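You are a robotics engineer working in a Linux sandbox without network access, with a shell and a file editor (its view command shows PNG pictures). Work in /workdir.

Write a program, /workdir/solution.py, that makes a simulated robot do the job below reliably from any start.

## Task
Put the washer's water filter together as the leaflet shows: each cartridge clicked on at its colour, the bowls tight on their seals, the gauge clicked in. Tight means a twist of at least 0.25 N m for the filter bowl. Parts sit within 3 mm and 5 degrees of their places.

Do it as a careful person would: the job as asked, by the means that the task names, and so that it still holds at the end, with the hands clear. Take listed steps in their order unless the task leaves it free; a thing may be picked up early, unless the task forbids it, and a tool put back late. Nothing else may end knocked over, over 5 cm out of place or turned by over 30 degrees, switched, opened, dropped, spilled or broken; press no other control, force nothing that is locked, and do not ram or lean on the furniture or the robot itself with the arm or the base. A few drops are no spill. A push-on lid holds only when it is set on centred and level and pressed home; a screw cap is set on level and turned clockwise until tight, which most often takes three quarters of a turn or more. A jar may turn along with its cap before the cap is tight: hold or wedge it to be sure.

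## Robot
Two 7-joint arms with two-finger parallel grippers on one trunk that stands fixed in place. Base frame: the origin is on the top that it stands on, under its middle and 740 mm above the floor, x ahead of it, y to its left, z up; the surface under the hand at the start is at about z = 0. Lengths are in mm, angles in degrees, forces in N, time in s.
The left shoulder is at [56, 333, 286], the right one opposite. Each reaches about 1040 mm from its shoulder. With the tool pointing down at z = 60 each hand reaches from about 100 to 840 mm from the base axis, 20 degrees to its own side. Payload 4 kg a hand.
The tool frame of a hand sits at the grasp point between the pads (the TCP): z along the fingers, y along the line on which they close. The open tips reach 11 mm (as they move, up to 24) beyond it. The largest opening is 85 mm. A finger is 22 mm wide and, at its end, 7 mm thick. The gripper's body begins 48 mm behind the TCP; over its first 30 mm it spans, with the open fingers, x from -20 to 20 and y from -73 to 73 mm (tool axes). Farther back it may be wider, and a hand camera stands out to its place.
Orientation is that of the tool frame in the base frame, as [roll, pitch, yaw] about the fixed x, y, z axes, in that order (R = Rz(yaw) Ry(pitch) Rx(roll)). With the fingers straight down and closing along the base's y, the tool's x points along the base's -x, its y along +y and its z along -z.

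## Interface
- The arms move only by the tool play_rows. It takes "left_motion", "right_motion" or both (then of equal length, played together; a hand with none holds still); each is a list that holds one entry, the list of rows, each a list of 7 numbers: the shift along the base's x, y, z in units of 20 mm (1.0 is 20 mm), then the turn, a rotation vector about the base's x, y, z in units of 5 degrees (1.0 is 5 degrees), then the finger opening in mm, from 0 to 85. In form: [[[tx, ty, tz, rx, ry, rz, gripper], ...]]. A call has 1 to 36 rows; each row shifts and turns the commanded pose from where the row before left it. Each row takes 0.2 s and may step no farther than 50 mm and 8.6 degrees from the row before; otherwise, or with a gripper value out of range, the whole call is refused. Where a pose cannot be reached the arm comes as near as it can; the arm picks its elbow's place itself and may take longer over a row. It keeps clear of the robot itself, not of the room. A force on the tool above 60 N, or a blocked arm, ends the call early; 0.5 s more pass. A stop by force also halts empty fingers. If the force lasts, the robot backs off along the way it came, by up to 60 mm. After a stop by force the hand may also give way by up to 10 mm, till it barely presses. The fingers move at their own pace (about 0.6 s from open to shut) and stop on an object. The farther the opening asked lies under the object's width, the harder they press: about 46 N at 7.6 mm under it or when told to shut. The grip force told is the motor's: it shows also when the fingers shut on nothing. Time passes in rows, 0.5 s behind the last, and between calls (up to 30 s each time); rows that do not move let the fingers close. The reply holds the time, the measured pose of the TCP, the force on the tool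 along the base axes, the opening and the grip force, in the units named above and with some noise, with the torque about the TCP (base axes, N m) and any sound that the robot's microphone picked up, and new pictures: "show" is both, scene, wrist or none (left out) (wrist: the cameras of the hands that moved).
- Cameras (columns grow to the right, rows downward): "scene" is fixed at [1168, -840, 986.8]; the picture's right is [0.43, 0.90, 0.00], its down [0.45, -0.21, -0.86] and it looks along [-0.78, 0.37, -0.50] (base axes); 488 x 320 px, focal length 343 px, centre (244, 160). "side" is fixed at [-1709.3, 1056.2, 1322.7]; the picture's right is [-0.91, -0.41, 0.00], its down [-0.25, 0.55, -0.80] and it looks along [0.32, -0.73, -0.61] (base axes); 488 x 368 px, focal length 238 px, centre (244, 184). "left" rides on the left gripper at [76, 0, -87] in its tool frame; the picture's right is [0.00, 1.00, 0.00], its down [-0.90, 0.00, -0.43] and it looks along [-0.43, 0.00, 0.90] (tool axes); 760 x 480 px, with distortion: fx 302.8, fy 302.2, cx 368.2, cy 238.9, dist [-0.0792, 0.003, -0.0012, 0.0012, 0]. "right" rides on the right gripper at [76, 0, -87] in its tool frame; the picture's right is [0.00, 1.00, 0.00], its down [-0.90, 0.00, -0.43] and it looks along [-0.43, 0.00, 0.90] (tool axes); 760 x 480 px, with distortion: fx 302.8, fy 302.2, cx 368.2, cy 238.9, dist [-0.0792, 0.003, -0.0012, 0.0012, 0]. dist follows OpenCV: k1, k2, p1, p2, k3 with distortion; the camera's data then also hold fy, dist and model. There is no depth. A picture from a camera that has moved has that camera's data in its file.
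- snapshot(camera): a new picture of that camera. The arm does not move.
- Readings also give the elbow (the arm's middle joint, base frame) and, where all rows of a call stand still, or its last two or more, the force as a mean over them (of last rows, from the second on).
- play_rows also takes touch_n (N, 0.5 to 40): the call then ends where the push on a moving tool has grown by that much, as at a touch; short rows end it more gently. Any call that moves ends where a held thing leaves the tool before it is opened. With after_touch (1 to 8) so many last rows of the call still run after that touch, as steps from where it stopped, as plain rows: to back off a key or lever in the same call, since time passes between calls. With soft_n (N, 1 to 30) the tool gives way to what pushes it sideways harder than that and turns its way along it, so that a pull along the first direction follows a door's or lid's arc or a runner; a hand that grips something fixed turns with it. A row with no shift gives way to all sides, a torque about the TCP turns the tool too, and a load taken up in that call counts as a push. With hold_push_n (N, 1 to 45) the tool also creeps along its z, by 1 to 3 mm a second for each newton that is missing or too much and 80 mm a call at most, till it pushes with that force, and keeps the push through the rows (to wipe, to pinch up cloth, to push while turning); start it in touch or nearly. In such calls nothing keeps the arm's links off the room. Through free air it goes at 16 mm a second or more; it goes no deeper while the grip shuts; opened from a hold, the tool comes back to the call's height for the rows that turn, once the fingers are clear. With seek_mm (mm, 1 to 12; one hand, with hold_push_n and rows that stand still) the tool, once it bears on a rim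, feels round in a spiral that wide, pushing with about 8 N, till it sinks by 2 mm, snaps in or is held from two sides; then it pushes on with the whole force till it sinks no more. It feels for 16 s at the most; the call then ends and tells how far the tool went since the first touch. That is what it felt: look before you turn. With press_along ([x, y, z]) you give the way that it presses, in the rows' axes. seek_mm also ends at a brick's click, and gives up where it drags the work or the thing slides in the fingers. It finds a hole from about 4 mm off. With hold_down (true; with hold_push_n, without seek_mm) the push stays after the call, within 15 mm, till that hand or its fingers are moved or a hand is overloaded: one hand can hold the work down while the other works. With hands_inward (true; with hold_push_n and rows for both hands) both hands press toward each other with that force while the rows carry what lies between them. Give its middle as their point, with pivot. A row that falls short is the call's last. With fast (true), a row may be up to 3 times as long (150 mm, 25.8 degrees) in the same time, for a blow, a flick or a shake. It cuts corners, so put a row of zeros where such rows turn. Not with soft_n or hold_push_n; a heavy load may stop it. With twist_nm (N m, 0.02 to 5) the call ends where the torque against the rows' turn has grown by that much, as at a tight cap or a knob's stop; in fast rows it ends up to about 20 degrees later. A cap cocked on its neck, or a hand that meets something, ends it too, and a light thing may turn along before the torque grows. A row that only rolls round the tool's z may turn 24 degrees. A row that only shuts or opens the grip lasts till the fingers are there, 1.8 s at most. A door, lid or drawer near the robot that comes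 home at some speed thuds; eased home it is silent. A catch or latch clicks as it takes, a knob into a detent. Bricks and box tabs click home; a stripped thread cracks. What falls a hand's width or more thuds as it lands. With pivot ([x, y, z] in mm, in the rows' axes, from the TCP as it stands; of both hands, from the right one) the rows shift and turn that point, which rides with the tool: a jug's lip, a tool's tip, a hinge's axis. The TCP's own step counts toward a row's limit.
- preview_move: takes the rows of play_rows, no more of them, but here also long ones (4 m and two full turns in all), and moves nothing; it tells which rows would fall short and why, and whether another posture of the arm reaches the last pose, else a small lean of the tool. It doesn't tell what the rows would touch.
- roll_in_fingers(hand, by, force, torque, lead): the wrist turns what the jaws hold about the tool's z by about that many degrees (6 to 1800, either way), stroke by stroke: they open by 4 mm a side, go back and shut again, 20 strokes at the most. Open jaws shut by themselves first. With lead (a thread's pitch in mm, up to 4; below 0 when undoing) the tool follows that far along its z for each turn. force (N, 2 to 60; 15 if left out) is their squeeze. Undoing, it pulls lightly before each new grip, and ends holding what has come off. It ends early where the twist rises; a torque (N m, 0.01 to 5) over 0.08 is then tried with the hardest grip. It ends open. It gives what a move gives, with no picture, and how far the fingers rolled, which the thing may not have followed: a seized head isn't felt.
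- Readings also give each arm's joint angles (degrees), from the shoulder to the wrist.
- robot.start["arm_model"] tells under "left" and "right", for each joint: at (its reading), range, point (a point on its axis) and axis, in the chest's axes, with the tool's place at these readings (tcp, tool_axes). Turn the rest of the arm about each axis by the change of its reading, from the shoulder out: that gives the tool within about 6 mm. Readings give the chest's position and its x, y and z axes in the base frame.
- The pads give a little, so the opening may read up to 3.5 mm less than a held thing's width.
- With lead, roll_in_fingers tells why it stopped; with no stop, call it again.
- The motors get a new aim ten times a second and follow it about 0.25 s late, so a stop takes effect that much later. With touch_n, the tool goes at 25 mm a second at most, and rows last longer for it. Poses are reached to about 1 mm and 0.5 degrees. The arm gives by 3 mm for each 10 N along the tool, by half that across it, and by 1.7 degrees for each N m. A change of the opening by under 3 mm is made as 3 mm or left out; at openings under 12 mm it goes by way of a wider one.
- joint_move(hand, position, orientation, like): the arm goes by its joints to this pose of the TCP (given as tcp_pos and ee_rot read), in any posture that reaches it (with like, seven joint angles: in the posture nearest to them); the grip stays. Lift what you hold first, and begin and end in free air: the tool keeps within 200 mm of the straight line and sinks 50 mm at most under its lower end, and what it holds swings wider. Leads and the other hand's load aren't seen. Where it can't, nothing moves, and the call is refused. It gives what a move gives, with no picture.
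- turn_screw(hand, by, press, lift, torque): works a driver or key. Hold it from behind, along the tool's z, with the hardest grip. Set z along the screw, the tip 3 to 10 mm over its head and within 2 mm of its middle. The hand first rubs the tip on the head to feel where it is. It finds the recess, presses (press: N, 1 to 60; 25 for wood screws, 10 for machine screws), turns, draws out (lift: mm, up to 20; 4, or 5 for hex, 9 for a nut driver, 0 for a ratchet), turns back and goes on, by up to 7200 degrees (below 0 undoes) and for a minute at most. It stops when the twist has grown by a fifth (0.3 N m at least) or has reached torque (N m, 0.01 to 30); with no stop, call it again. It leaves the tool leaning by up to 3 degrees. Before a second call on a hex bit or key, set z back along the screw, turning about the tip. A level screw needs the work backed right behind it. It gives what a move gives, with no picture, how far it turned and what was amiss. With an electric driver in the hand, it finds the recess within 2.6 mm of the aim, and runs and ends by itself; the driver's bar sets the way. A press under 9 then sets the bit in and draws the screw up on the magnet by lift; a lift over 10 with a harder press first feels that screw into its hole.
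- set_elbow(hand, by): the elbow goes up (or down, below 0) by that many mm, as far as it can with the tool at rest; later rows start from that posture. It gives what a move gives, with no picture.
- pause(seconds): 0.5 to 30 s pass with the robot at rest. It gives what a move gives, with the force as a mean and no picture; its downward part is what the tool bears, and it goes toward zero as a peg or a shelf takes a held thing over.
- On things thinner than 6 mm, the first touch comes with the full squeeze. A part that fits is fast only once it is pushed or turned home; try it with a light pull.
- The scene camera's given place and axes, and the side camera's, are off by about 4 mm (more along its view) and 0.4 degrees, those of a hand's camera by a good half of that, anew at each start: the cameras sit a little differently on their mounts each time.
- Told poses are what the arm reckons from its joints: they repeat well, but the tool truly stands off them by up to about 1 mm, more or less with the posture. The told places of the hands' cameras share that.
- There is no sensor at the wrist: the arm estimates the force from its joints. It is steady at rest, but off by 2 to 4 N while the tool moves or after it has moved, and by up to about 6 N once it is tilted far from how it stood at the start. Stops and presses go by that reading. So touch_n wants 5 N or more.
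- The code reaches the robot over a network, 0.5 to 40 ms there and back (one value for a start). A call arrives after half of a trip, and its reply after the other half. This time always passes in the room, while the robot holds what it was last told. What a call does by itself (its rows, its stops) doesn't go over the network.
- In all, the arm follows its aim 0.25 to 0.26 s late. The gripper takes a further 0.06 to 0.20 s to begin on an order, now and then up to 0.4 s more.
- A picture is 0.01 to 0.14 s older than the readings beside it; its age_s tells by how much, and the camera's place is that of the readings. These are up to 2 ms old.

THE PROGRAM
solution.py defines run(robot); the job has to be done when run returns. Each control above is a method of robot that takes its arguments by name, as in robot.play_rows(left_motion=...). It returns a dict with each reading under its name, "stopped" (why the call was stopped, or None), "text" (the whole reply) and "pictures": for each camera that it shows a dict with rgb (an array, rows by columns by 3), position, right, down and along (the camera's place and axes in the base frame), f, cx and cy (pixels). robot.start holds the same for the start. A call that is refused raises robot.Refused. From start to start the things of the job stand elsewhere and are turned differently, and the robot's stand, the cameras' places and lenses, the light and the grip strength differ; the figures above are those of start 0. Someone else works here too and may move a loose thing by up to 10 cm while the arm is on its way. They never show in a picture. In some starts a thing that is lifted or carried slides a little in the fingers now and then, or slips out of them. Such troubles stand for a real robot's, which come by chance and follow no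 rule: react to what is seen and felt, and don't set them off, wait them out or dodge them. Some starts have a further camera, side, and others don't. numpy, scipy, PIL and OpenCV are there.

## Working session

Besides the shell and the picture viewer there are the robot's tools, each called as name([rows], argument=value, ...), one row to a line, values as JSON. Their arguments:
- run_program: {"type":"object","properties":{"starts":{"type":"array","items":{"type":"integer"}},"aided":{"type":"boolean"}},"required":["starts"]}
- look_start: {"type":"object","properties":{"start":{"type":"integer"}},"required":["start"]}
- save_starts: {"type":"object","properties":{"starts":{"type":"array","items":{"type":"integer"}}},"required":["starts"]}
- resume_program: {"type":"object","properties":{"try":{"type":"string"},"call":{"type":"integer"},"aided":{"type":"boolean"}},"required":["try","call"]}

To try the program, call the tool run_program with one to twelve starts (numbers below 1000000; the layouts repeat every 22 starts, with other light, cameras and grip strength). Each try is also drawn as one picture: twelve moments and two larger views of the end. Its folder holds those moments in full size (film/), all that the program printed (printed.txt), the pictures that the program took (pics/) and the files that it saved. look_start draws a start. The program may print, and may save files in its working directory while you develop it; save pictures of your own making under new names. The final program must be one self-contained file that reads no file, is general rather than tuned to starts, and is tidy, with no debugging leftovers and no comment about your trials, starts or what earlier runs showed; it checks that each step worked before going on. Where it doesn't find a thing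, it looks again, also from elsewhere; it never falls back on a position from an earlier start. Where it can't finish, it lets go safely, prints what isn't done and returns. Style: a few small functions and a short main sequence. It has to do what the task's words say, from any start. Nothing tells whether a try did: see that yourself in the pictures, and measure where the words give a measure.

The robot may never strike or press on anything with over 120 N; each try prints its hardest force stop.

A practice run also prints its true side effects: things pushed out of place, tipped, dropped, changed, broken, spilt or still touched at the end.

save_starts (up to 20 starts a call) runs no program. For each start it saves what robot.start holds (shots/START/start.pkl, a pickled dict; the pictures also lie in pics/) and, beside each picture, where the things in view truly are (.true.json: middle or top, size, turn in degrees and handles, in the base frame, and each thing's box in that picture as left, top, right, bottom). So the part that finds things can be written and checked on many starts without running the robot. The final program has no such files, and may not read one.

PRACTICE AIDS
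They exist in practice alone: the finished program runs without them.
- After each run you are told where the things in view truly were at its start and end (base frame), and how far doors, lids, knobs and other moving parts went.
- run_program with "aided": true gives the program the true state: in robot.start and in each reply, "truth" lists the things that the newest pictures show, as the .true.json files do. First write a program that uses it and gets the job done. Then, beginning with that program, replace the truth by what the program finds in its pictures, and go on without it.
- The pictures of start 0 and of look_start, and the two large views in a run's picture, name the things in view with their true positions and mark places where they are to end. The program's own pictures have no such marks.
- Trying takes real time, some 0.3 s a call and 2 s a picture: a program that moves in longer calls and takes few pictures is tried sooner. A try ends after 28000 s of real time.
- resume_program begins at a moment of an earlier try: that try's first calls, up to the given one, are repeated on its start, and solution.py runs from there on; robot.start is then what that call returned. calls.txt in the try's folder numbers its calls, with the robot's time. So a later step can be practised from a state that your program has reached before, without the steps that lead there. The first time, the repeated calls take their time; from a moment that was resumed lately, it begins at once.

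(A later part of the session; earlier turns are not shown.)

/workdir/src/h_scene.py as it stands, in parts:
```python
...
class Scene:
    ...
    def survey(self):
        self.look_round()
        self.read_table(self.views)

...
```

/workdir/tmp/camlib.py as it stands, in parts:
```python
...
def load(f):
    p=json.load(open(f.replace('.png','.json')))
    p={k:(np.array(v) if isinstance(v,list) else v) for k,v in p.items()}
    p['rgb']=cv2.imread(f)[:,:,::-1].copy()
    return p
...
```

```bash
cd /workdir && sed -n '/^== pick_up t959/,/^== clear_hands t1206/p' runs/017_start0/printed.txt | cut -c1-260; ls runs/017_start0/pics | head -20; ls runs/017_start0/pics | wc -l
```

```text
== pick_up t959 bowl right cost16 open68 tilt45 place[ 336.7 -423.6   34.5]
  #416 rows[0.0, 0.0, 0.0]r0o68 r t962 p[172.2, -3.6, 243.5] F[0.4, 0.1, -0.3] Tz-0.07 w66.8/0.1  
  #417 jm r t964 p[340.6, -189.0, 167.7] F[-0.3, -0.3, 1.2] Tz0.05 w66.8/0.1 q[26, 28, -5, 103, 5, 73, -125] dq1 
  #418 jm r t966 p[337.1, -424.2, 144.4] F[0.2, 1.7, 1.4] Tz-0.09 w66.8/0.0 q[13, 44, 28, 98, 1, 82, -151] dq0 
  #419 snap right
   > pick_up bowl m0.79 at[ 314.5 -429.2   34.3] tilt89.0 err[ 0.5 -0.2 -0.7] truetilt90 moved [-0.9 -0.1 -0.1]
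  #420 rows[-1.2, 0.2, -49.7]r1o68 r t968 p[335.0, -422.8, 94.2] F[0.8, 1.8, 1.8] Tz-0.07 w66.8/0.1  
  #421 rows[0.9, -1.2, 0.5]r0o68 r t968 p[336.0, -424.6, 95.6] F[0.6, 2.0, 1.9] Tz-0.03 w66.8/0.0  
  #422 rows[-0.1, 0.6, -0.9]r0o68 r t969 p[336.4, -423.5, 94.4] F[0.4, 1.6, 1.5] Tz0.02 w66.8/0.1  
  #423 snap right
   > pick_up bowl m0.69 at[ 315.  -428.9   34.4] tilt88.6 err[ 1.   0.1 -0.6] truetilt90 moved [0.4 0.3 0.1]
  #424 rows[-0.1, 0.0, -9.5]r0o68 r t970 p[336.2, -424.3, 84.9] F[0.8, 2.4, 0.7] Tz-0.04 w66.8/0.0  
  #425 rows[0.1, 0.8, -50.0]r0o68 touc7 r t972 p[336.3, -422.7, 34.6] F[0.9, 0.1, 1.7] Tz-0.16 w66.8/0.1  
  #426 rows[0.0, 0.0, 0.0]r0o0 r t974 p[336.3, -422.7, 34.8] F[0.5, 0.0, 2.0] Tz-0.13 w54.0/45.5  
  #427 rows[0.0, 0.0, 109.6]r0o0 r t975 p[335.8, -422.7, 144.8] F[0.7, 0.8, -0.3] Tz-0.17 w54.0/45.7  
  #428 snap right
   > held bowl m0.72 at[ 314.2 -428.7  146.9] tilt85.9 err[ 1.2 -0.7  1.9] truetilt90 in tool [17.7 -0.6 14. ] [-0.67, -0.01, -0.74]
== set_on t975 bowl
  #429 jm r t977 p[289.9, -652.6, 284.2] F[-0.1, -0.5, -0.1] Tz-0.18 w54.0/45.2 q[0, 31, 56, 90, 4, 80, -144] dq0 
  #430 jm r t981 p[473.5, -423.1, 236.5] F[0.5, 0.2, -0.5] Tz-0.08 w54.0/45.9 q[7, 27, 25, 87, -5, 77, -93] dq0 
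  #431 jm r t984 p[462.5, -104.7, 275.6] F[0.9, 2.0, 0.0] Tz0.05 w54.0/45.3 q[15, 24, -6, 84, -14, 75, -43] dq1 
  #432 jm r t986 p[216.7, -72.4, 225.1] F[0.5, 2.1, -0.7] Tz-0.08 w54.0/46.3 q[27, 23, 0, 110, -31, 79, -33] dq1 
  #433 snap right
   > held bowl m0.77 at[221.7 -73.6 203.2] tilt2.2 err[ 2.7 -0.6  1.2] truetilt4 in tool [18.4 -0.5 12.9] [-0.64, -0.01, -0.77]
   > measure_head head m0.93 at[197.4 -90.2  30. ] tilt0.0 err[0.4 0.8 0. ] truetilt0 moved [ 0.3  0.3 -0. ]
  #434 rows[-1.1, 0.8, 0.0]r2o0 r t986 p[215.8, -72.0, 225.5] F[-0.1, 2.0, -0.3] Tz-0.11 w54.0/45.8  
  #435 rows[-0.2, 0.4, -87.8]r0o0 touc7 r t991 p[215.8, -72.0, 136.8] F[1.2, 2.8, 1.0] Tz0.03 w54.0/45.9  
  #436 snap right
   > held bowl m0.64 at[216.5 -72.7 112.8] tilt7.5 err[-2.5  0.3 -1.2] truetilt6 in tool [16.2  0.6 17.7] [-0.74, -0.0, -0.67]
   > measure_head head m0.48 at[198.  -90.7  30. ] tilt0.0 err[1.  0.3 0. ] truetilt0 moved [ 0.5 -0.4  0. ]
  #437 rows[7.8, -1.4, 0.0]r8o0 r t991 p[224.1, -73.3, 137.1] F[1.5, 3.8, 0.9] Tz0.3 w54.0/45.9  
  #438 rows[-0.5, -0.1, -12.2]r0o0 touc7 r t992 p[223.1, -73.1, 124.4] F[1.0, 3.1, 0.2] Tz0.23 w54.0/45.7  
  #439 rows[0.0, 0.0, 0.0]r0o0 hold10 seek5 r t1010 p[226.3, -71.5, 118.2] F[-4.8, -9.4, 10.7] Tz-0.09 w54.0/45.5   the right tool went since the first touch: [3.0, 1.7, 0.6]
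  #440 rows[0.0, 0.0, 0.0]r0o64 r t1012 p[225.0, -71.8, 117.5] F[0.5, 2.5, 1.5] Tz-0.03 w64.0/0.0  
  #441 rows[0.0, 0.0, 107.6]r0o64 r t1014 p[230.9, -66.9, 222.8] F[1.0, 2.5, 0.5] Tz-0.09 w64.0/0.0  
  #442 rows[-5.9, -4.9, 2.3]r0o64 r t1014 p[224.6, -71.6, 224.7] F[1.0, 1.6, -0.1] Tz-0.02 w64.0/0.0  
== screw_tight t1014 bowl
  #443 rows[0.0, 0.0, 0.0]r0o66 r t1016 p[224.4, -71.9, 224.6] F[1.2, 1.7, 0.1] Tz0.0 w66.8/0.1  
  #444 jm r t1020 p[221.1, -72.9, 244.9] F[1.1, 0.6, -0.4] Tz-0.06 w66.8/0.0 q[49, 4, -9, 114, 1, 62, 31] dq9 
  #445 snap right
   > measure_head head m0.77 at[199.6 -89.7  30. ] tilt0.0 err[-0.4  0.3  0. ] truetilt0 moved [ 2.5  0.1 -0. ]
   > rests_on_seat bowl m0.46 at[223.6 -72.4  92.1] tilt1.9 err[-0.4  0.6 -1.9] truetilt0 moved [-0.3  0.6  2.1]
  #446 rows[2.8, -0.1, -69.9]r0o66 r t1021 p[223.6, -72.8, 175.0] F[0.1, 1.7, 0.9] Tz0.0 w66.8/0.0  
  #447 rows[0.3, -0.2, -40.0]r0o66 touc7 r t1023 p[223.9, -72.7, 135.1] F[-0.7, 0.1, 2.0] Tz0.02 w66.8/0.0  
  #448 rows[0.0, 0.0, 0.0]r135o66 r t1026 p[224.2, -72.4, 135.8] F[0.1, 0.4, 2.0] Tz-0.28 w66.8/0.1  
  #449 rows[-0.3, -0.6, -0.8]r0o66 r t1026 p[223.6, -73.7, 134.8] F[-0.1, -0.2, 1.6] Tz-0.17 w66.8/0.1  
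  #450 rows[0.3, 0.7, 0.2]r0o66 r t1027 p[224.4, -72.6, 134.9] F[0.0, 0.1, 1.2] Tz-0.22 w66.8/0.0  
  #451 rows[0.0, 0.0, 0.0]r0o50 r t1028 p[224.6, -72.9, 134.8] F[0.2, -0.4, 1.9] Tz-0.14 w54.0/17.4  
  #452 rows[0.0, 0.0, 0.0]r270o50 hold8 twis0.35 r t1032 p[224.3, -73.2, 134.1] F[-0.4, 0.5, 1.0] Tz0.1 w54.0/17.7   the torque grew by the amount asked; the commanded pose is 
  #453 rows[0.0, 0.0, 0.0]r5o50 r t1034 p[224.3, -73.2, 134.1] F[-0.8, 0.4, 0.5] Tz-0.06 w54.0/17.2  
  #454 rows[0.0, 0.0, 0.0]r0o50 r t1034 p[224.3, -73.2, 134.1] F[-0.9, 0.4, 0.4] Tz-0.05 w54.0/17.6  
  #455 rows[0.0, 0.0, 0.0]r0o66 r t1036 p[224.3, -73.2, 134.0] F[-0.9, 0.7, 0.3] Tz-0.06 w66.4/0.1  
  #456 rows[0.0, 0.0, 0.0]r0o66 r t1037 p[224.3, -73.2, 134.0] F[-1.0, 0.8, 0.4] Tz-0.07 w66.4/0.1  
   > twist 0.02 [([200.0, -90.0, 30.0], -55.0), ([176.0, -3.0, 85.0], 27.0), ([224.0, -73.0, 93.0], -110.0)]
  #457 rows[0.0, 0.0, 0.0]r89o66 r t1038 p[224.7, -72.3, 134.2] F[-0.7, 0.8, 0.3] Tz-0.12 w66.4/0.1  
  #458 rows[-0.8, -0.7, -0.2]r1o66 r t1039 p[223.6, -74.1, 133.8] F[-0.8, 0.5, 0.5] Tz-0.13 w66.4/0.0  
  #459 rows[0.3, 1.1, 0.2]r0o66 r t1040 p[224.1, -73.1, 133.9] F[-0.7, 0.7, 1.1] Tz-0.13 w66.4/0.1  
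  #460 rows[0.0, 0.0, 0.0]r0o49 r t1041 p[224.3, -72.9, 134.1] F[1.5, -0.7, 1.1] Tz-0.04 w54.0/26.2  
  #461 rows[0.0, 0.0, 0.0]r270o49 hold8 twis0.35 r t1049 p[224.1, -73.0, 131.9] F[-0.5, -1.1, 5.6] Tz0.02 w54.0/26.7  
  #462 rows[0.0, 0.0, 0.0]r5o49 r t1050 p[224.1, -73.0, 131.9] F[1.6, -2.2, 5.8] Tz0.0 w54.0/26.2  
  #463 rows[0.0, 0.0, 0.0]r0o49 r t1051 p[224.1, -73.0, 131.9] F[1.6, -2.2, 5.6] Tz0.01 w54.0/26.3  
  #464 rows[0.0, 0.0, 0.0]r0o66 r t1052 p[224.1, -73.0, 131.8] F[-0.4, 0.4, 0.5] Tz-0.02 w66.4/0.1  
  #465 rows[0.0, 0.0, 0.0]r0o66 r t1053 p[224.1, -73.0, 131.8] F[-0.5, 0.3, 0.2] Tz-0.02 w66.4/0.1  
   > twist 0.03 [([200.0, -90.0, 30.0], -55.0), ([176.0, -3.0, 85.0], 27.0), ([224.0, -73.0, 91.0], -25.0)]
  #466 rows[0.0, 0.0, 0.0]r275o66 r t1058 p[223.8, -72.9, 129.1] F[-0.8, 1.5, 0.1] Tz-0.22 w66.4/0.1  
  #467 rows[0.1, -0.1, 2.7]r0o66 r t1058 p[223.8, -73.1, 132.3] F[0.1, 1.3, 0.0] Tz-0.17 w66.4/0.0  
  #468 rows[0.0, 0.0, 0.0]r0o49 r t1060 p[224.2, -73.0, 132.6] F[1.2, 0.6, 0.3] Tz-0.13 w54.0/22.1  
  #469 rows[0.0, 0.0, 0.0]r270o49 hold8 twis0.35 r t1069 p[224.3, -72.9, 130.3] F[-0.2, -0.4, 7.2] Tz-0.04 w54.0/22.4  
  #470 rows[0.0, 0.0, 0.0]r5o49 r t1070 p[224.3, -73.0, 130.2] F[-0.9, -0.1, 5.4] Tz0.06 w54.0/21.9  
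  #471 rows[0.0, 0.0, 0.0]r0o49 r t1071 p[224.3, -73.0, 130.2] F[-0.8, 0.0, 5.5] Tz0.06 w54.0/22.4  
  #472 rows[0.0, 0.0, 0.0]r0o66 r t1073 p[224.3, -73.0, 130.2] F[-0.5, 1.5, 0.3] Tz0.0 w66.0/0.0  
  #473 rows[0.0, 0.0, 0.0]r0o66 r t1074 p[224.3, -73.0, 130.2] F[-0.2, 1.7, 0.3] Tz0.01 w66.0/0.1  
   > twist 0.05 [([200.0, -90.0, 30.0], -55.0), ([176.0, -3.0, 85.0], 27.0), ([224.0, -73.0, 89.0], 60.0)]
  #474 rows[0.0, 0.0, 0.0]r275o66 r t1078 p[223.8, -72.8, 127.6] F[-0.4, 0.5, 0.4] Tz-0.19 w66.0/0.1  
  #475 rows[0.1, -0.2, 2.6]r0o66 r t1079 p[223.7, -73.0, 129.9] F[-0.3, 0.2, 0.8] Tz-0.09 w66.0/0.1  
  #476 rows[0.0, 0.0, 0.0]r0o49 r t1080 p[224.0, -73.3, 130.2] F[-0.5, 0.6, 0.9] Tz-0.12 w53.6/18.3  
  #477 rows[0.0, 0.0, 0.0]r270o49 hold8 twis0.35 r t1090 p[224.7, -73.5, 128.1] F[0.3, -1.6, 8.4] Tz-0.27 w53.6/18.1  
  #478 rows[0.0, 0.0, 0.0]r5o49 r t1091 p[224.6, -73.5, 128.1] F[0.1, -1.5, 7.7] Tz-0.09 w53.6/17.9  
  #479 rows[0.0, 0.0, 0.0]r0o49 r t1092 p[224.6, -73.5, 128.1] F[0.2, -1.3, 7.4] Tz-0.07 w53.6/18.2  
  #480 rows[0.0, 0.0, 0.0]r0o66 r t1094 p[224.6, -73.5, 128.1] F[-0.5, 0.8, -0.3] Tz-0.13 w66.4/0.1  
  #481 rows[0.0, 0.0, 0.0]r0o66 r t1095 p[224.6, -73.5, 128.1] F[-0.4, 1.0, -0.4] Tz-0.12 w66.4/0.2  
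   > twist 0.05 [([200.0, -90.0, 30.0], -55.0), ([176.0, -3.0, 85.0], 27.0), ([224.0, -73.0, 86.0], 145.0)]
  #482 rows[0.0, 0.0, 0.0]r275o66 r t1100 p[223.7, -72.8, 125.2] F[0.1, 2.1, 1.0] Tz0.08 w66.4/0.1  
  #483 rows[0.2, -0.2, 2.9]r0o66 r t1100 p[224.0, -72.9, 128.7] F[0.9, 2.2, 1.3] Tz-0.08 w66.4/0.1  
  #484 rows[0.0, 0.0, 0.0]r0o49 r t1102 p[224.3, -73.2, 128.5] F[1.4, 0.9, 1.3] Tz-0.23 w53.6/22.2  
  #485 rows[0.0, 0.0, 0.0]r270o49 hold8 twis0.35 r t1110 p[225.0, -72.2, 126.5] F[-1.3, 1.0, 0.4] Tz-0.37 w53.2/20.1   the torque grew by the amount asked; the commanded pose is 
  #486 rows[0.0, 0.0, 0.0]r5o49 r t1111 p[225.2, -72.1, 126.4] F[0.0, -0.4, 1.6] Tz0.62 w53.6/19.9  
  #487 rows[0.0, 0.0, 0.0]r0o49 r t1112 p[225.2, -72.2, 126.4] F[-0.6, 1.0, 0.8] Tz0.06 w53.2/20.3  
  #488 rows[0.0, 0.0, 0.0]r0o66 r t1113 p[225.1, -72.3, 126.9] F[-1.8, 0.7, 0.6] Tz-0.11 w66.4/0.0  
  #489 rows[0.0, 0.0, 0.0]r0o66 r t1114 p[224.9, -72.4, 126.7] F[-1.8, 0.5, 0.5] Tz-0.12 w66.4/0.1  
   > twist 0.18 [([200.0, -90.0, 30.0], -55.0), ([176.0, -3.0, 85.0], 27.0), ([224.0, -73.0, 85.0], -27.0)]
  #490 rows[0.0, 0.0, 0.0]r179o66 r t1117 p[225.0, -72.2, 126.8] F[-0.6, 1.2, 0.4] Tz-0.18 w66.4/0.1  
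  #491 rows[-1.1, -0.8, -0.1]r1o66 r t1118 p[223.7, -72.6, 126.4] F[-0.5, 1.0, 1.2] Tz-0.1 w66.4/0.1  
  #492 rows[0.0, 0.0, 0.0]r0o48 r t1119 p[224.2, -73.1, 126.6] F[1.1, -0.4, 1.4] Tz0.13 w53.6/26.9  
  #493 rows[0.0, 0.0, 0.0]r270o48 hold8 twis0.35 r t1120 p[224.2, -73.2, 126.3] F[-0.2, -0.1, 0.9] Tz-0.45 w53.6/27.1   the torque grew by the amount asked; the commanded pose is 
  #494 rows[0.0, 0.0, 0.0]r5o48 r t1121 p[224.1, -73.3, 126.2] F[1.2, 0.3, 0.3] Tz0.83 w54.0/28.3  
  #495 rows[0.0, 0.0, 0.0]r0o48 r t1122 p[224.0, -73.4, 126.0] F[-0.5, 1.3, 0.2] Tz0.48 w54.0/28.0  
  #496 rows[0.0, 0.0, 0.0]r0o66 r t1123 p[224.0, -73.4, 126.0] F[0.5, 1.1, 0.1] Tz-0.22 w66.0/0.0  
  #497 rows[0.0, 0.0, 0.0]r0o66 r t1124 p[224.0, -73.4, 126.0] F[0.4, 1.2, 0.1] Tz-0.22 w66.0/0.1  
   > twist 0.70 [([200.0, -90.0, 30.0], -55.0), ([176.0, -3.0, 85.0], 27.0), ([224.0, -73.0, 85.0], -29.0)]
  #498 rows[0.0, 0.0, 118.9]r0o66 r t1126 p[223.8, -73.0, 245.5] F[0.1, 0.9, 0.0] Tz-0.14 w66.0/0.1  
  #499 snap right
   > screw_tight bowl m0.47 at[225.6 -73.6  80.7] tilt1.9 err[ 1.6 -0.6 -4.3] truetilt0 moved [ 1.6 -0.6 -6.3]
== pick_up t1126 bowl right cost18 open68 tilt62 place[ 217.2 -418.8   32. ]
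  #500 rows[0.0, 0.0, 0.0]r0o68 r t1128 p[223.8, -72.9, 245.8] F[0.4, 1.3, 0.4] Tz-0.12 w68.8/0.0  
  #501 jm r t1132 p[331.8, -216.9, 186.8] F[0.7, -1.4, 0.7] Tz-0.15 w68.8/0.0 q[-1, 43, -67, 107, 42, 92, 47] dq1 
  #502 jm r t1135 p[364.7, -416.0, 221.7] F[-0.3, -1.7, 0.8] Tz-0.17 w68.8/0.1 q[-5, 33, -23, 100, 34, 92, -4] dq1 
  #503 jm r t1138 p[277.0, -594.6, 316.0] F[1.4, 1.8, 0.9] Tz-0.14 w68.8/0.1 q[-10, 23, 18, 94, 28, 93, -55] dq0 
  #504 jm r t1142 p[76.1, -673.6, 415.1] F[1.7, 1.0, 1.3] Tz-0.22 w68.8/0.1 q[-16, 13, 58, 87, 22, 94, -108] dq1 
  #505 jm r t1144 p[132.5, -513.3, 229.7] F[-0.7, 3.6, 0.3] Tz0.0 w68.8/0.0 q[-29, 34, 48, 108, -6, 93, -119] dq1 
  #506 jm r t1146 p[209.1, -352.1, 172.4] F[-0.7, 3.2, -3.2] Tz-0.65 w68.8/0.1 q[-44, 54, 37, 128, -32, 93, -130] dq1 
  #507 jm r t1148 p[217.5, -418.9, 142.0] F[-1.8, 1.8, -1.6] Tz-0.42 w68.8/0.2 q[-49, 54, 52, 130, -41, 93, -154] dq1 
  #508 snap right
   > pick_up bowl m0.72 at[ 229.2 -399.6   32.8] tilt92.0 err[-1.8  0.4 -2.2] truetilt90 moved [ 1.7 -0.3 -0. ]
  #509 rows[0.8, 0.2, -49.9]r2o68 r t1149 p[217.9, -418.4, 92.0] F[-0.7, 1.2, -0.5] Tz-0.33 w68.8/0.0  
  #510 snap right
   > pick_up bowl m0.70 at[ 229.1 -399.6   32.8] tilt92.0 err[-1.9  0.4 -2.2] truetilt90 moved [-0.  -0.  -0.1]
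  #511 rows[0.4, -0.3, -10.0]r0o68 r t1150 p[218.0, -418.7, 81.8] F[-0.9, 2.2, -1.3] Tz-0.49 w68.8/0.1  
  #512 rows[0.3, -0.0, -49.8]r0o68 touc7 r t1152 p[218.2, -419.1, 31.7] F[-0.8, 1.7, -1.5] Tz-0.53 w68.8/0.0  
  #513 rows[0.0, 0.0, 0.0]r0o0 r t1153 p[218.2, -419.3, 31.7] F[-0.2, 1.1, -1.9] Tz-0.41 w53.6/45.9  
  #514 rows[0.0, 0.0, 110.3]r0o0 r t1155 p[218.3, -418.2, 143.5] F[-0.4, 2.9, -3.0] Tz-0.4 w53.6/45.3  
  #515 snap right
   > held bowl m0.79 at[ 230.  -396.7  149.9] tilt83.4 err[0.  0.3 2.9] truetilt90 in tool [17.2 -0.4 18.6] [-0.37, -0.01, -0.93]
== set_on t1155 bowl
  #516 jm r t1159 p[261.1, -307.8, 202.4] F[1.2, 3.3, -0.8] Tz-0.03 w53.6/45.2 q[-21, 39, 15, 114, -27, 94, -99] dq0 
  #517 jm r t1162 p[260.6, -149.7, 275.2] F[1.1, 1.2, -1.1] Tz-0.02 w53.6/46.0 q[7, 26, -21, 97, -12, 94, -43] dq0 
  #518 jm r t1166 p[66.0, 12.1, 413.8] F[0.2, -0.1, -0.2] Tz-0.26 w53.6/45.3 q[37, 12, -57, 80, 2, 96, 12] dq1 
  #519 jm r t1168 p[273.1, -152.3, 226.4] F[0.1, -0.3, 0.3] Tz0.13 w53.6/45.2 q[20, 20, -44, 109, 23, 78, 17] dq1 
  #520 snap right
   > held bowl m0.90 at[ 272.6 -143.   202.1] tilt0.3 err[-0.4  3.  -0.9] truetilt7 in tool [17.6 -0.3 19.2] [-0.37, -0.0, -0.93]
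   > measure_head head m0.80 at[199.5 -89.5  30. ] tilt0.0 err[-0.5  0.5  0. ] truetilt0 moved [-0.1  0.2  0. ]
  #521 rows[-0.9, 0.1, 0.0]r0o0 r t1169 p[272.0, -151.8, 226.3] F[0.0, -0.8, 0.4] Tz0.01 w53.6/45.7  
  #522 rows[0.2, -0.4, -86.0]r0o0 touc7 r t1173 p[271.4, -151.4, 139.7] F[0.3, -0.5, 0.4] Tz0.09 w53.6/45.2  
  #523 snap right
   > held bowl m0.70 at[ 271.2 -143.   115.4] tilt2.4 err[ 0.2  3.  -0.6] truetilt6 in tool [16.8 -0.2 19.4] [-0.41, 0.01, -0.91]
   > measure_head head m0.49 at[200.1 -88.7  30. ] tilt0.0 err[0.1 1.3 0. ] truetilt0 moved [0.7 0.6 0. ]
  #524 rows[0.5, 1.0, 0.0]r2o0 r t1174 p[272.6, -151.0, 140.3] F[-0.6, -0.1, 0.6] Tz0.09 w53.6/45.6  
  #525 rows[-0.7, 0.6, -0.6]r0o0 r t1175 p[271.3, -150.7, 140.0] F[-0.4, -0.2, 0.7] Tz0.04 w53.6/45.7  
  #526 rows[0.6, 0.3, -0.3]r0o0 r t1176 p[272.0, -150.0, 139.0] F[-0.5, 0.1, 0.2] Tz-0.01 w53.6/45.3  
  #527 rows[-0.1, -0.4, -13.4]r0o0 touc7 r t1177 p[271.7, -150.3, 125.8] F[-1.1, 0.9, -0.2] Tz-0.02 w53.6/45.0  
  #528 rows[0.0, 0.0, 0.0]r0o0 hold10 seek5 r t1191 p[273.4, -147.3, 117.6] F[-0.8, 0.3, 3.0] Tz0.14 w53.6/45.8   it sank and bears again, or is held from two sides; the com the right tool went since the first touch: [1.3, 2.6, -1.2]
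  #529 rows[0.0, 0.0, 0.0]r0o64 r t1192 p[273.4, -147.3, 117.6] F[-0.3, -0.1, 1.6] Tz0.12 w63.6/0.1  
  #530 rows[0.0, 0.0, 108.8]r0o64 r t1194 p[273.4, -147.6, 227.3] F[-0.5, -0.7, 0.5] Tz-0.24 w63.6/0.0  
== screw_tight t1194 bowl
  #531 jm r t1196 p[366.8, -273.6, 236.6] F[-0.2, 0.5, 1.1] Tz-0.12 w63.6/0.0 q[1, 16, -20, 105, 12, 74, 19] dq0 
  #532 jm r t1198 p[400.1, -470.3, 270.1] F[0.1, 2.1, 1.7] Tz-0.15 w63.6/0.1 q[-24, 10, -2, 102, 1, 68, 22] dq2 
  #533 rows[0.0, 0.0, 0.0]r0o66 l t1199 p[399.8, 640.0, 270.3] F[0.7, 0.5, -0.8] Tz-0.02 w66.4/0.0  
  #534 jm l t1202 p[476.9, 361.5, 266.9] F[-0.5, 3.0, -0.6] Tz0.13 w66.4/0.2 q[-43, 43, -74, 83, 36, 92, 3] dq3 
  #535 jm l t1204 p[386.7, 129.9, 273.4] F[-0.7, 2.0, 0.0] Tz0.0 w66.4/0.0 q[-7, 50, -84, 82, 39, 103, -8] dq3 
  #536 jm l t1206 p[271.3, -143.1, 244.9] F[0.2, 1.3, -0.2] Tz0.1 w66.4/0.0 q[33, 50, -74, 74, 48, 88, -26] dq4 
  #537 snap left
   > measure_head head m0.89 at[200.9 -89.9  30. ] tilt0.0 err[0.9 1.1 0. ] truetilt0 moved [ 1.2 -0.1  0. ]
   > rests_on_seat bowl m0.53 at[ 270.3 -145.5  103.1] tilt5.4 err[-2.7 -2.5  9.1] truetilt0 moved [-3.6 -3.  13.1]
Setback: the bowl is not on its seat
== clear_hands t1206
000_left.json
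000_left.png
000_right.json
000_right.png
000_scene.json
000_scene.png
000_side.json
000_side.png
006_left.json
006_left.png
009_left.json
009_left.png
015_left.json
015_left.png
018_left.json
018_left.png
020_left.json
020_left.png
023_left.json
023_left.png
416
```

```bash
cd /workdir && python3 - <<'E'
import pickle,glob
d=pickle.load(open(sorted(glob.glob('runs/*/survey.pkl'))[0],'rb'))
for r in d[:3]:
    print(r.keys())
    for t in r.get('truth',[])[:6]: print(t)
E
cat tmp/mont.py tmp/crop.py; cat runs/017_start0/calls.txt | sed -n '140,160p' | cut -c1-150; ls runs/017_start0/pics | grep png | tr '\n' ' '
```

```text
dict_keys(['stopped', 'text', 'time_s', 'left_tcp_pos', 'left_ee_rot', 'left_contact_force', 'left_ft_torque', 'left_width', 'left_gripper_force', 'left_joint angles', 'left_elbow', 'right_tcp_pos', 'right_ee_rot', 'right_contact_force', 'right_ft_torque', 'right_width', 'right_gripper_force', 'right_joint angles', 'right_elbow', 'chest position', 'chest axes', 'truth', 'pictures', 'arm_model'])
{'name': 'filter head', 'centre': [269.0, -25.0, 30.0], 'size': [276.0, 140.0, 60.0], 'yaw': -13.0, 'tilt': 0, 'foot_top_z': [0.0, 60.0]}
{'name': 'seal ring', 'centre': [257.0, 332.0, 19.0], 'size': [55.0, 55.0, 4.0], 'yaw': -86.0, 'tilt': 0, 'foot_top_z': [17.0, 21.0]}
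{'name': 'seal ring', 'centre': [262.0, 260.0, 19.0], 'size': [55.0, 55.0, 4.0], 'yaw': -86.0, 'tilt': 0, 'foot_top_z': [17.0, 21.0]}
{'name': 'seal ring', 'centre': [268.0, 188.0, 19.0], 'size': [55.0, 55.0, 4.0], 'yaw': -86.0, 'tilt': 0, 'foot_top_z': [17.0, 21.0]}
{'name': 'sediment cartridge', 'centre': [352.0, 267.0, 47.0], 'size': [32.0, 32.0, 78.0], 'yaw': -86.0, 'tilt': 0, 'foot_top_z': [8.0, 86.0]}
{'name': 'filter bowl', 'centre': [368.0, -272.0, 53.0], 'size': [54.0, 54.0, 90.0], 'yaw': -105.0, 'tilt': 0, 'foot_top_z': [8.0, 98.0]}
dict_keys(['stopped', 'text', 'taken', 'truth', 'pictures'])
{'name': 'filter head', 'centre': [269.0, -25.0, 30.0], 'size': [276.0, 140.0, 60.0], 'yaw': -13.0, 'tilt': 0, 'foot_top_z': [0.0, 60.0]}
{'name': 'seal ring', 'centre': [257.0, 332.0, 19.0], 'size': [55.0, 55.0, 4.0], 'yaw': -86.0, 'tilt': 0, 'foot_top_z': [17.0, 21.0]}
{'name': 'seal ring', 'centre': [262.0, 260.0, 19.0], 'size': [55.0, 55.0, 4.0], 'yaw': -86.0, 'tilt': 0, 'foot_top_z': [17.0, 21.0]}
{'name': 'seal ring', 'centre': [268.0, 188.0, 19.0], 'size': [55.0, 55.0, 4.0], 'yaw': -86.0, 'tilt': 0, 'foot_top_z': [17.0, 21.0]}
{'name': 'sediment cartridge', 'centre': [352.0, 267.0, 47.0], 'size': [32.0, 32.0, 78.0], 'yaw': -86.0, 'tilt': 0, 'foot_top_z': [8.0, 86.0]}
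{'name': 'filter bowl', 'centre': [368.0, -272.0, 53.0], 'size': [54.0, 54.0, 90.0], 'yaw': -105.0, 'tilt': 0, 'foot_top_z': [8.0, 98.0]}
dict_keys(['stopped', 'text', 'taken', 'truth', 'pictures'])
{'name': 'filter head', 'centre': [269.0, -25.0, 30.0], 'size': [276.0, 140.0, 60.0], 'yaw': -13.0, 'tilt': 0, 'foot_top_z': [0.0, 60.0]}
{'name': 'seal ring', 'centre': [257.0, 332.0, 19.0], 'size': [55.0, 55.0, 4.0], 'yaw': -86.0, 'tilt': 0, 'foot_top_z': [17.0, 21.0]}
{'name': 'seal ring', 'centre': [262.0, 260.0, 19.0], 'size': [55.0, 55.0, 4.0], 'yaw': -86.0, 'tilt': 0, 'foot_top_z': [17.0, 21.0]}
{'name': 'seal ring', 'centre': [268.0, 188.0, 19.0], 'size': [55.0, 55.0, 4.0], 'yaw': -86.0, 'tilt': 0, 'foot_top_z': [17.0, 21.0]}
{'name': 'sediment cartridge', 'centre': [352.0, 267.0, 47.0], 'size': [32.0, 32.0, 78.0], 'yaw': -86.0, 'tilt': 0, 'foot_top_z': [8.0, 86.0]}
{'name': 'filter bowl', 'centre': [368.0, -272.0, 53.0], 'size': [54.0, 54.0, 90.0], 'yaw': -105.0, 'tilt': 0, 'foot_top_z': [8.0, 98.0]}
import sys, cv2, numpy as np
# usage: mont.py out cols scale rot files...
out,cols,sc,rot=sys.argv[1],int(sys.argv[2]),float(sys.argv[3]),int(sys.argv[4])
ims=[]
for f in sys.argv[5:]:
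    im=cv2.imread(f)
    if rot: im=im[::-1,::-1].copy()
    im=cv2.resize(im,None,fx=sc,fy=sc,interpolation=cv2.INTER_CUBIC if sc>1 else cv2.INTER_AREA)
    cv2.putText(im,'/'.join(f.split('/')[-3::2])[-32:],(4,14),0,0.5,(0,255,255),1)
    ims.append(im)
H=max(i.shape[0] for i in ims);W=max(i.shape[1] for i in ims)
ims=[cv2.copyMakeBorder(i,0,H-i.shape[0],0,W-i.shape[1],0) for i in ims]
while len(ims)%cols: ims.append(np.zeros_like(ims[0]))
cv2.imwrite(out,np.vstack([np.hstack(ims[i:i+cols]) for i in range(0,len(ims),cols)]))
import sys, cv2, numpy as np
# usage: crop.py out scale  file x0 y0 x1 y1 ...   (coordinates in the picture turned by 180)
out,sc=sys.argv[1],float(sys.argv[2]); a=sys.argv[3:]; ims=[]
for i in range(0,len(a),5):
    im=cv2.imread(a[i])[::-1,::-1]; x0,y0,x1,y1=map(int,a[i+1:i+5])
    ims.append(cv2.resize(im[y0:y1,x0:x1],None,fx=sc,fy=sc,interpolation=cv2.INTER_CUBIC))
H=max(i.shape[0] for i in ims);W=max(i.shape[1] for i in ims)
ims=[cv2.copyMakeBorder(i,0,H-i.shape[0],0,W-i.shape[1],0) for i in ims]
cols=max(1,1600//W)
while len(ims)%cols and len(ims)>cols: ims.append(np.zeros_like(ims[0]))
cv2.imwrite(out,np.vstack([np.hstack(ims[i:i+cols]) for i in range(0,len(ims),cols)]))
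140 298.6 s play_rows
141 298.7 s snapshot
142 299.4 s play_rows
143 300.1 s play_rows
144 302.6 s play_rows
145 303.8 s play_rows
146 305.3 s play_rows
147 305.3 s snapshot
148 308.4 s joint_move
149 311.4 s joint_move
150 314.0 s joint_move
151 314.1 s snapshot
152 314.8 s play_rows
153 318.3 s play_rows
154 318.4 s snapshot
155 319.1 s play_rows
156 319.8 s play_rows
157 321.1 s play_rows
158 327.2 s play_rows
159 328.4 s play_rows
160 329.9 s play_rows
000_left.png 000_right.png 000_scene.png 000_side.png 006_left.png 009_left.png 015_left.png 018_left.png 020_left.png 023_left.png 032_right.png 035_right.png 040_right.png 043_right.png 046_right.png 049_right.png 055_right.png 058_right.png 063_right.png 066_right.png 070_right.png 076_right.png 079_right.png 081_right.png 087_right.png 090_right.png 093_right.png 100_right.png 105_right.png 109_right.png 114_right.png 118_right.png 121_right.png 128_right.png 132_right.png 134_right.png 140_right.png 142_right.png 145_right.png 154_right.png 165_right.png 167_right.png 173_right.png 178_right.png 181_right.png 191_right.png 200_left.png 202_left.png 206_left.png 208_left.png 211_left.png 213_left.png 222_right.png 225_right.png 228_right.png 230_right.png 233_right.png 235_right.png 240_right.png 250_left.png 252_left.png 255_left.png 258_left.png 260_left.png 263_left.png 273_right.png 276_right.png 279_right.png 281_right.png 283_right.png 285_right.png 290_right.png 297_left.png 300_left.png 317_left.png 319_left.png 322_left.png 324_left.png 329_right.png 332_right.png 335_right.png 337_right.png 339_right.png 341_right.png 346_right.png 355_left.png 359_left.png 361_left.png 367_left.png 372_left.png 375_left.png 384_left.png 394_left.png 396_left.png 402_left.png 408_left.png 411_left.png 423_right.png 462_right.png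 466_right.png 470_right.png 475_right.png 480_right.png 483_right.png 493_right.png 548_right.png 558_right.png 560_right.png 565_right.png 570_right.png 573_right.png 588_left.png 595_left.png 597_left.png 599_left.png 601_left.png 603_left.png 605_left.png 609_right.png 613_right.png 615_right.png 617_right.png 619_right.png 622_right.png 626_left.png 629_left.png 631_left.png 641_left.png 644_left.png 646_left.png 656_right.png 659_right.png 662_right.png 664_right.png 667_right.png 670_right.png 676_left.png 678_left.png 687_left.png 695_left.png 697_left.png 699_left.png 710_right.png 712_right.png 715_right.png 717_right.png 719_right.png 721_right.png 730_left.png 732_left.png 740_left.png 746_left.png 749_left.png 751_left.png 757_right.png 759_right.png 761_right.png 763_right.png 765_right.png 767_right.png 774_left.png 778_left.png 780_left.png 782_left.png 784_left.png 786_left.png 794_right.png 797_right.png 800_right.png 802_right.png 805_right.png 807_right.png 818_left.png 821_left.png 823_left.png 825_left.png 828_left.png 830_left.png 836_right.png 838_right.png 842_right.png 844_right.png 846_right.png 848_right.png 853_left.png 855_left.png 858_left.png 860_left.png 863_left.png 865_left.png 872_right.png 875_right.png 877_right.png 879_right.png 882_right.png 884_right.png 890_left.png 892_left.png 895_left.png 897_left.png 900_left.png 902_left.png 909_right.png 912_right.png 917_right.png 919_right.png 921_right.png 923_right.png 
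```

```bash
cd /workdir && cat > tmp/pic.py <<'E'
import sys,glob
def pic(run,call):
    snaps=[int(l.split()[0]) for l in open(f'{run}/calls.txt') if 'snapshot' in l]
    pics=[p for p in sorted(glob.glob(f'{run}/pics/*.png'),key=lambda p:int(p.split('/')[-1].split('_')[0])) if not p.split('/')[-1].startswith('000_')]
    return pics[snaps.index(call)]
if __name__=='__main__':
    run=glob.glob(f'runs/{sys.argv[1]}*')[0]
    print(*[pic(run,int(c)) for c in sys.argv[2:]])
E
python3 tmp/mont.py tmp/o.png 3 0.7 1 $(python3 tmp/pic.py 017 147 154 332 358 367 428 436 515 523)
```

```text
Traceback (most recent call last):
  File "/workdir/tmp/pic.py", line 8, in <module>
    print(*[pic(run,int(c)) for c in sys.argv[2:]])
            ~~~^^^^^^^^^^^^
  File "/workdir/tmp/pic.py", line 5, in pic
    return pics[snaps.index(call)]
                ~~~~~~~~~~~^^^^^^
ValueError: 332 is not in list
Traceback (most recent call last):
  File "/workdir/tmp/mont.py", line 11, in <module>
    H=max(i.shape[0] for i in ims);W=max(i.shape[1] for i in ims)
ValueError: max() iterable argument is empty
```

View /workdir/tmp/o.png

```text
The path /workdir/tmp/o.png does not exist. Please provide a valid path.
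```

```bash
cd /workdir && grep -n REFUSED runs/017_start0/printed.txt | cut -c1-250 | head -20; wc -l runs/017_start0/calls.txt; cat > tmp/pic.py <<'E'
import sys,glob,re
def pic(run,call):
    snaps=[int(m.group(1)) for l in open(f'{run}/printed.txt') if (m:=re.match(r'\s+#(\d+) snap',l))]
    pics=[p for p in sorted(glob.glob(f'{run}/pics/*.png'),key=lambda p:int(p.split('/')[-1].split('_')[0])) if not p.split('/')[-1].startswith('000_')]
    return pics[snaps.index(call)]
if __name__=='__main__':
    run=glob.glob(f'runs/{sys.argv[1]}*')[0]
    print(*[pic(run,int(c)) for c in sys.argv[2:]])
E
python3 tmp/mont.py tmp/o.png 3 0.7 1 $(python3 tmp/pic.py 017 147 154 332 358 367 428 436 515 523)
```

```text
446:  #326 jm left REFUSED it found no way there; nothing moved
832:  #647 jm left REFUSED it found no way there; nothing moved
858:  #669 jm left REFUSED it found no way there; nothing moved
949:  #752 jm left REFUSED it found no way there; nothing moved
859 runs/017_start0/calls.txt
```

View /workdir/tmp/o.png

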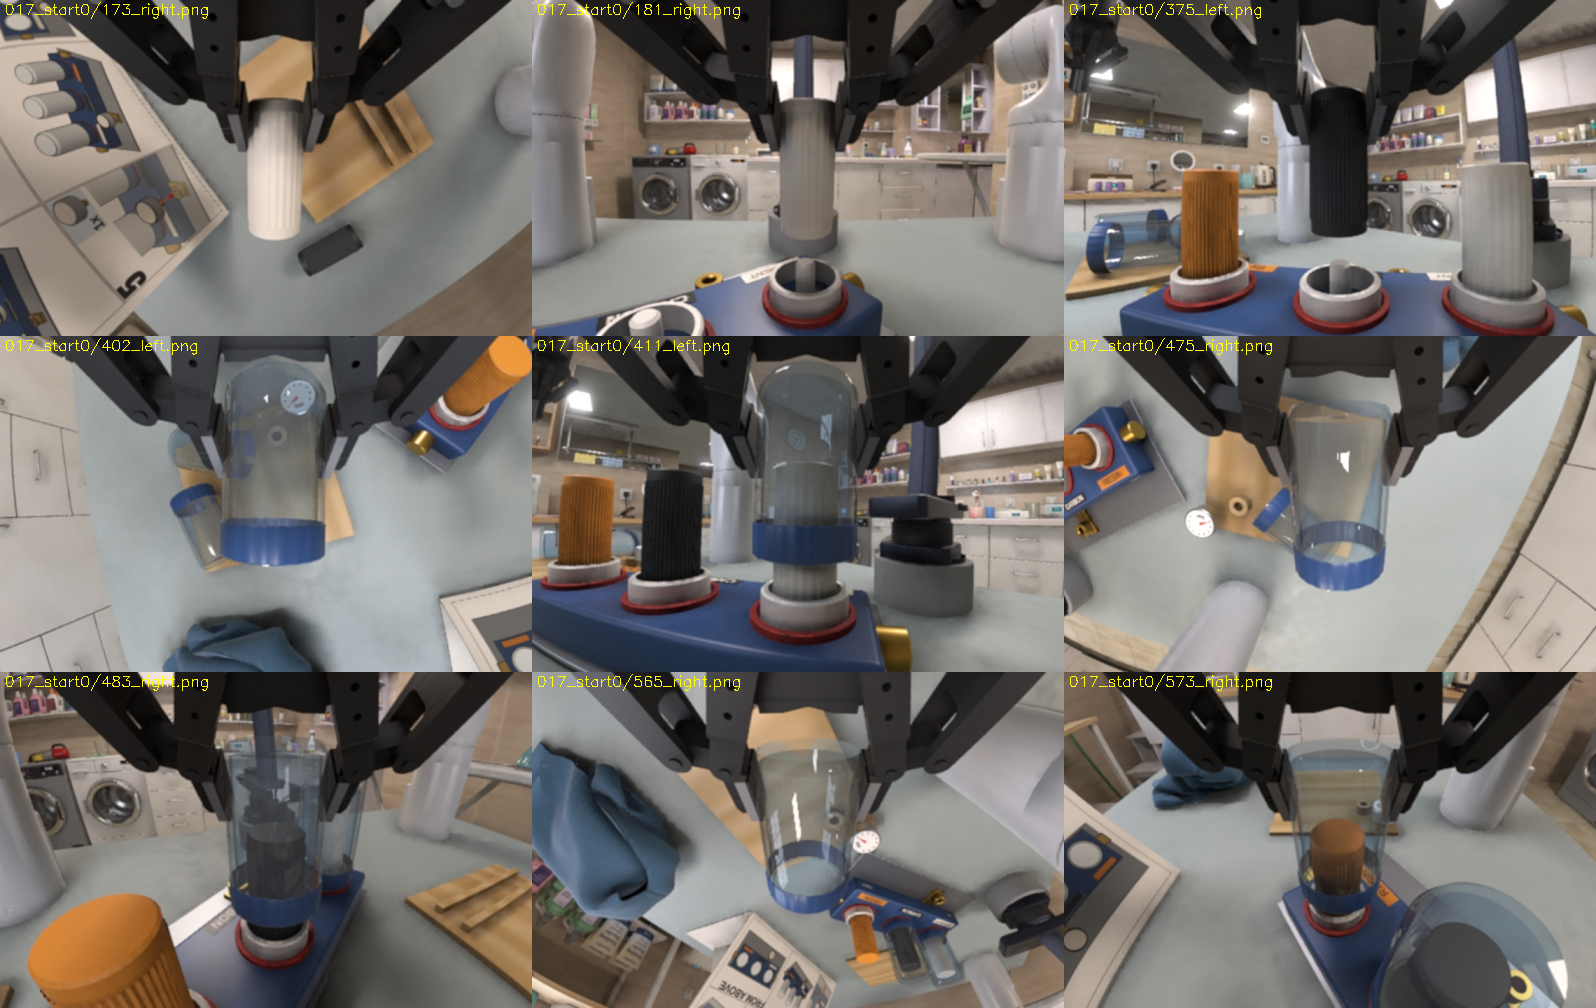

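```bash
cd /workdir && P=runs/017_start0/pics; python3 tmp/crop.py tmp/o.png 2.0 $P/402_left.png 280 20 480 370 $P/411_left.png 280 20 480 440 $P/475_right.png 280 60 500 400 $P/181_right.png 300 100 480 460
```

```text
(no output)
```

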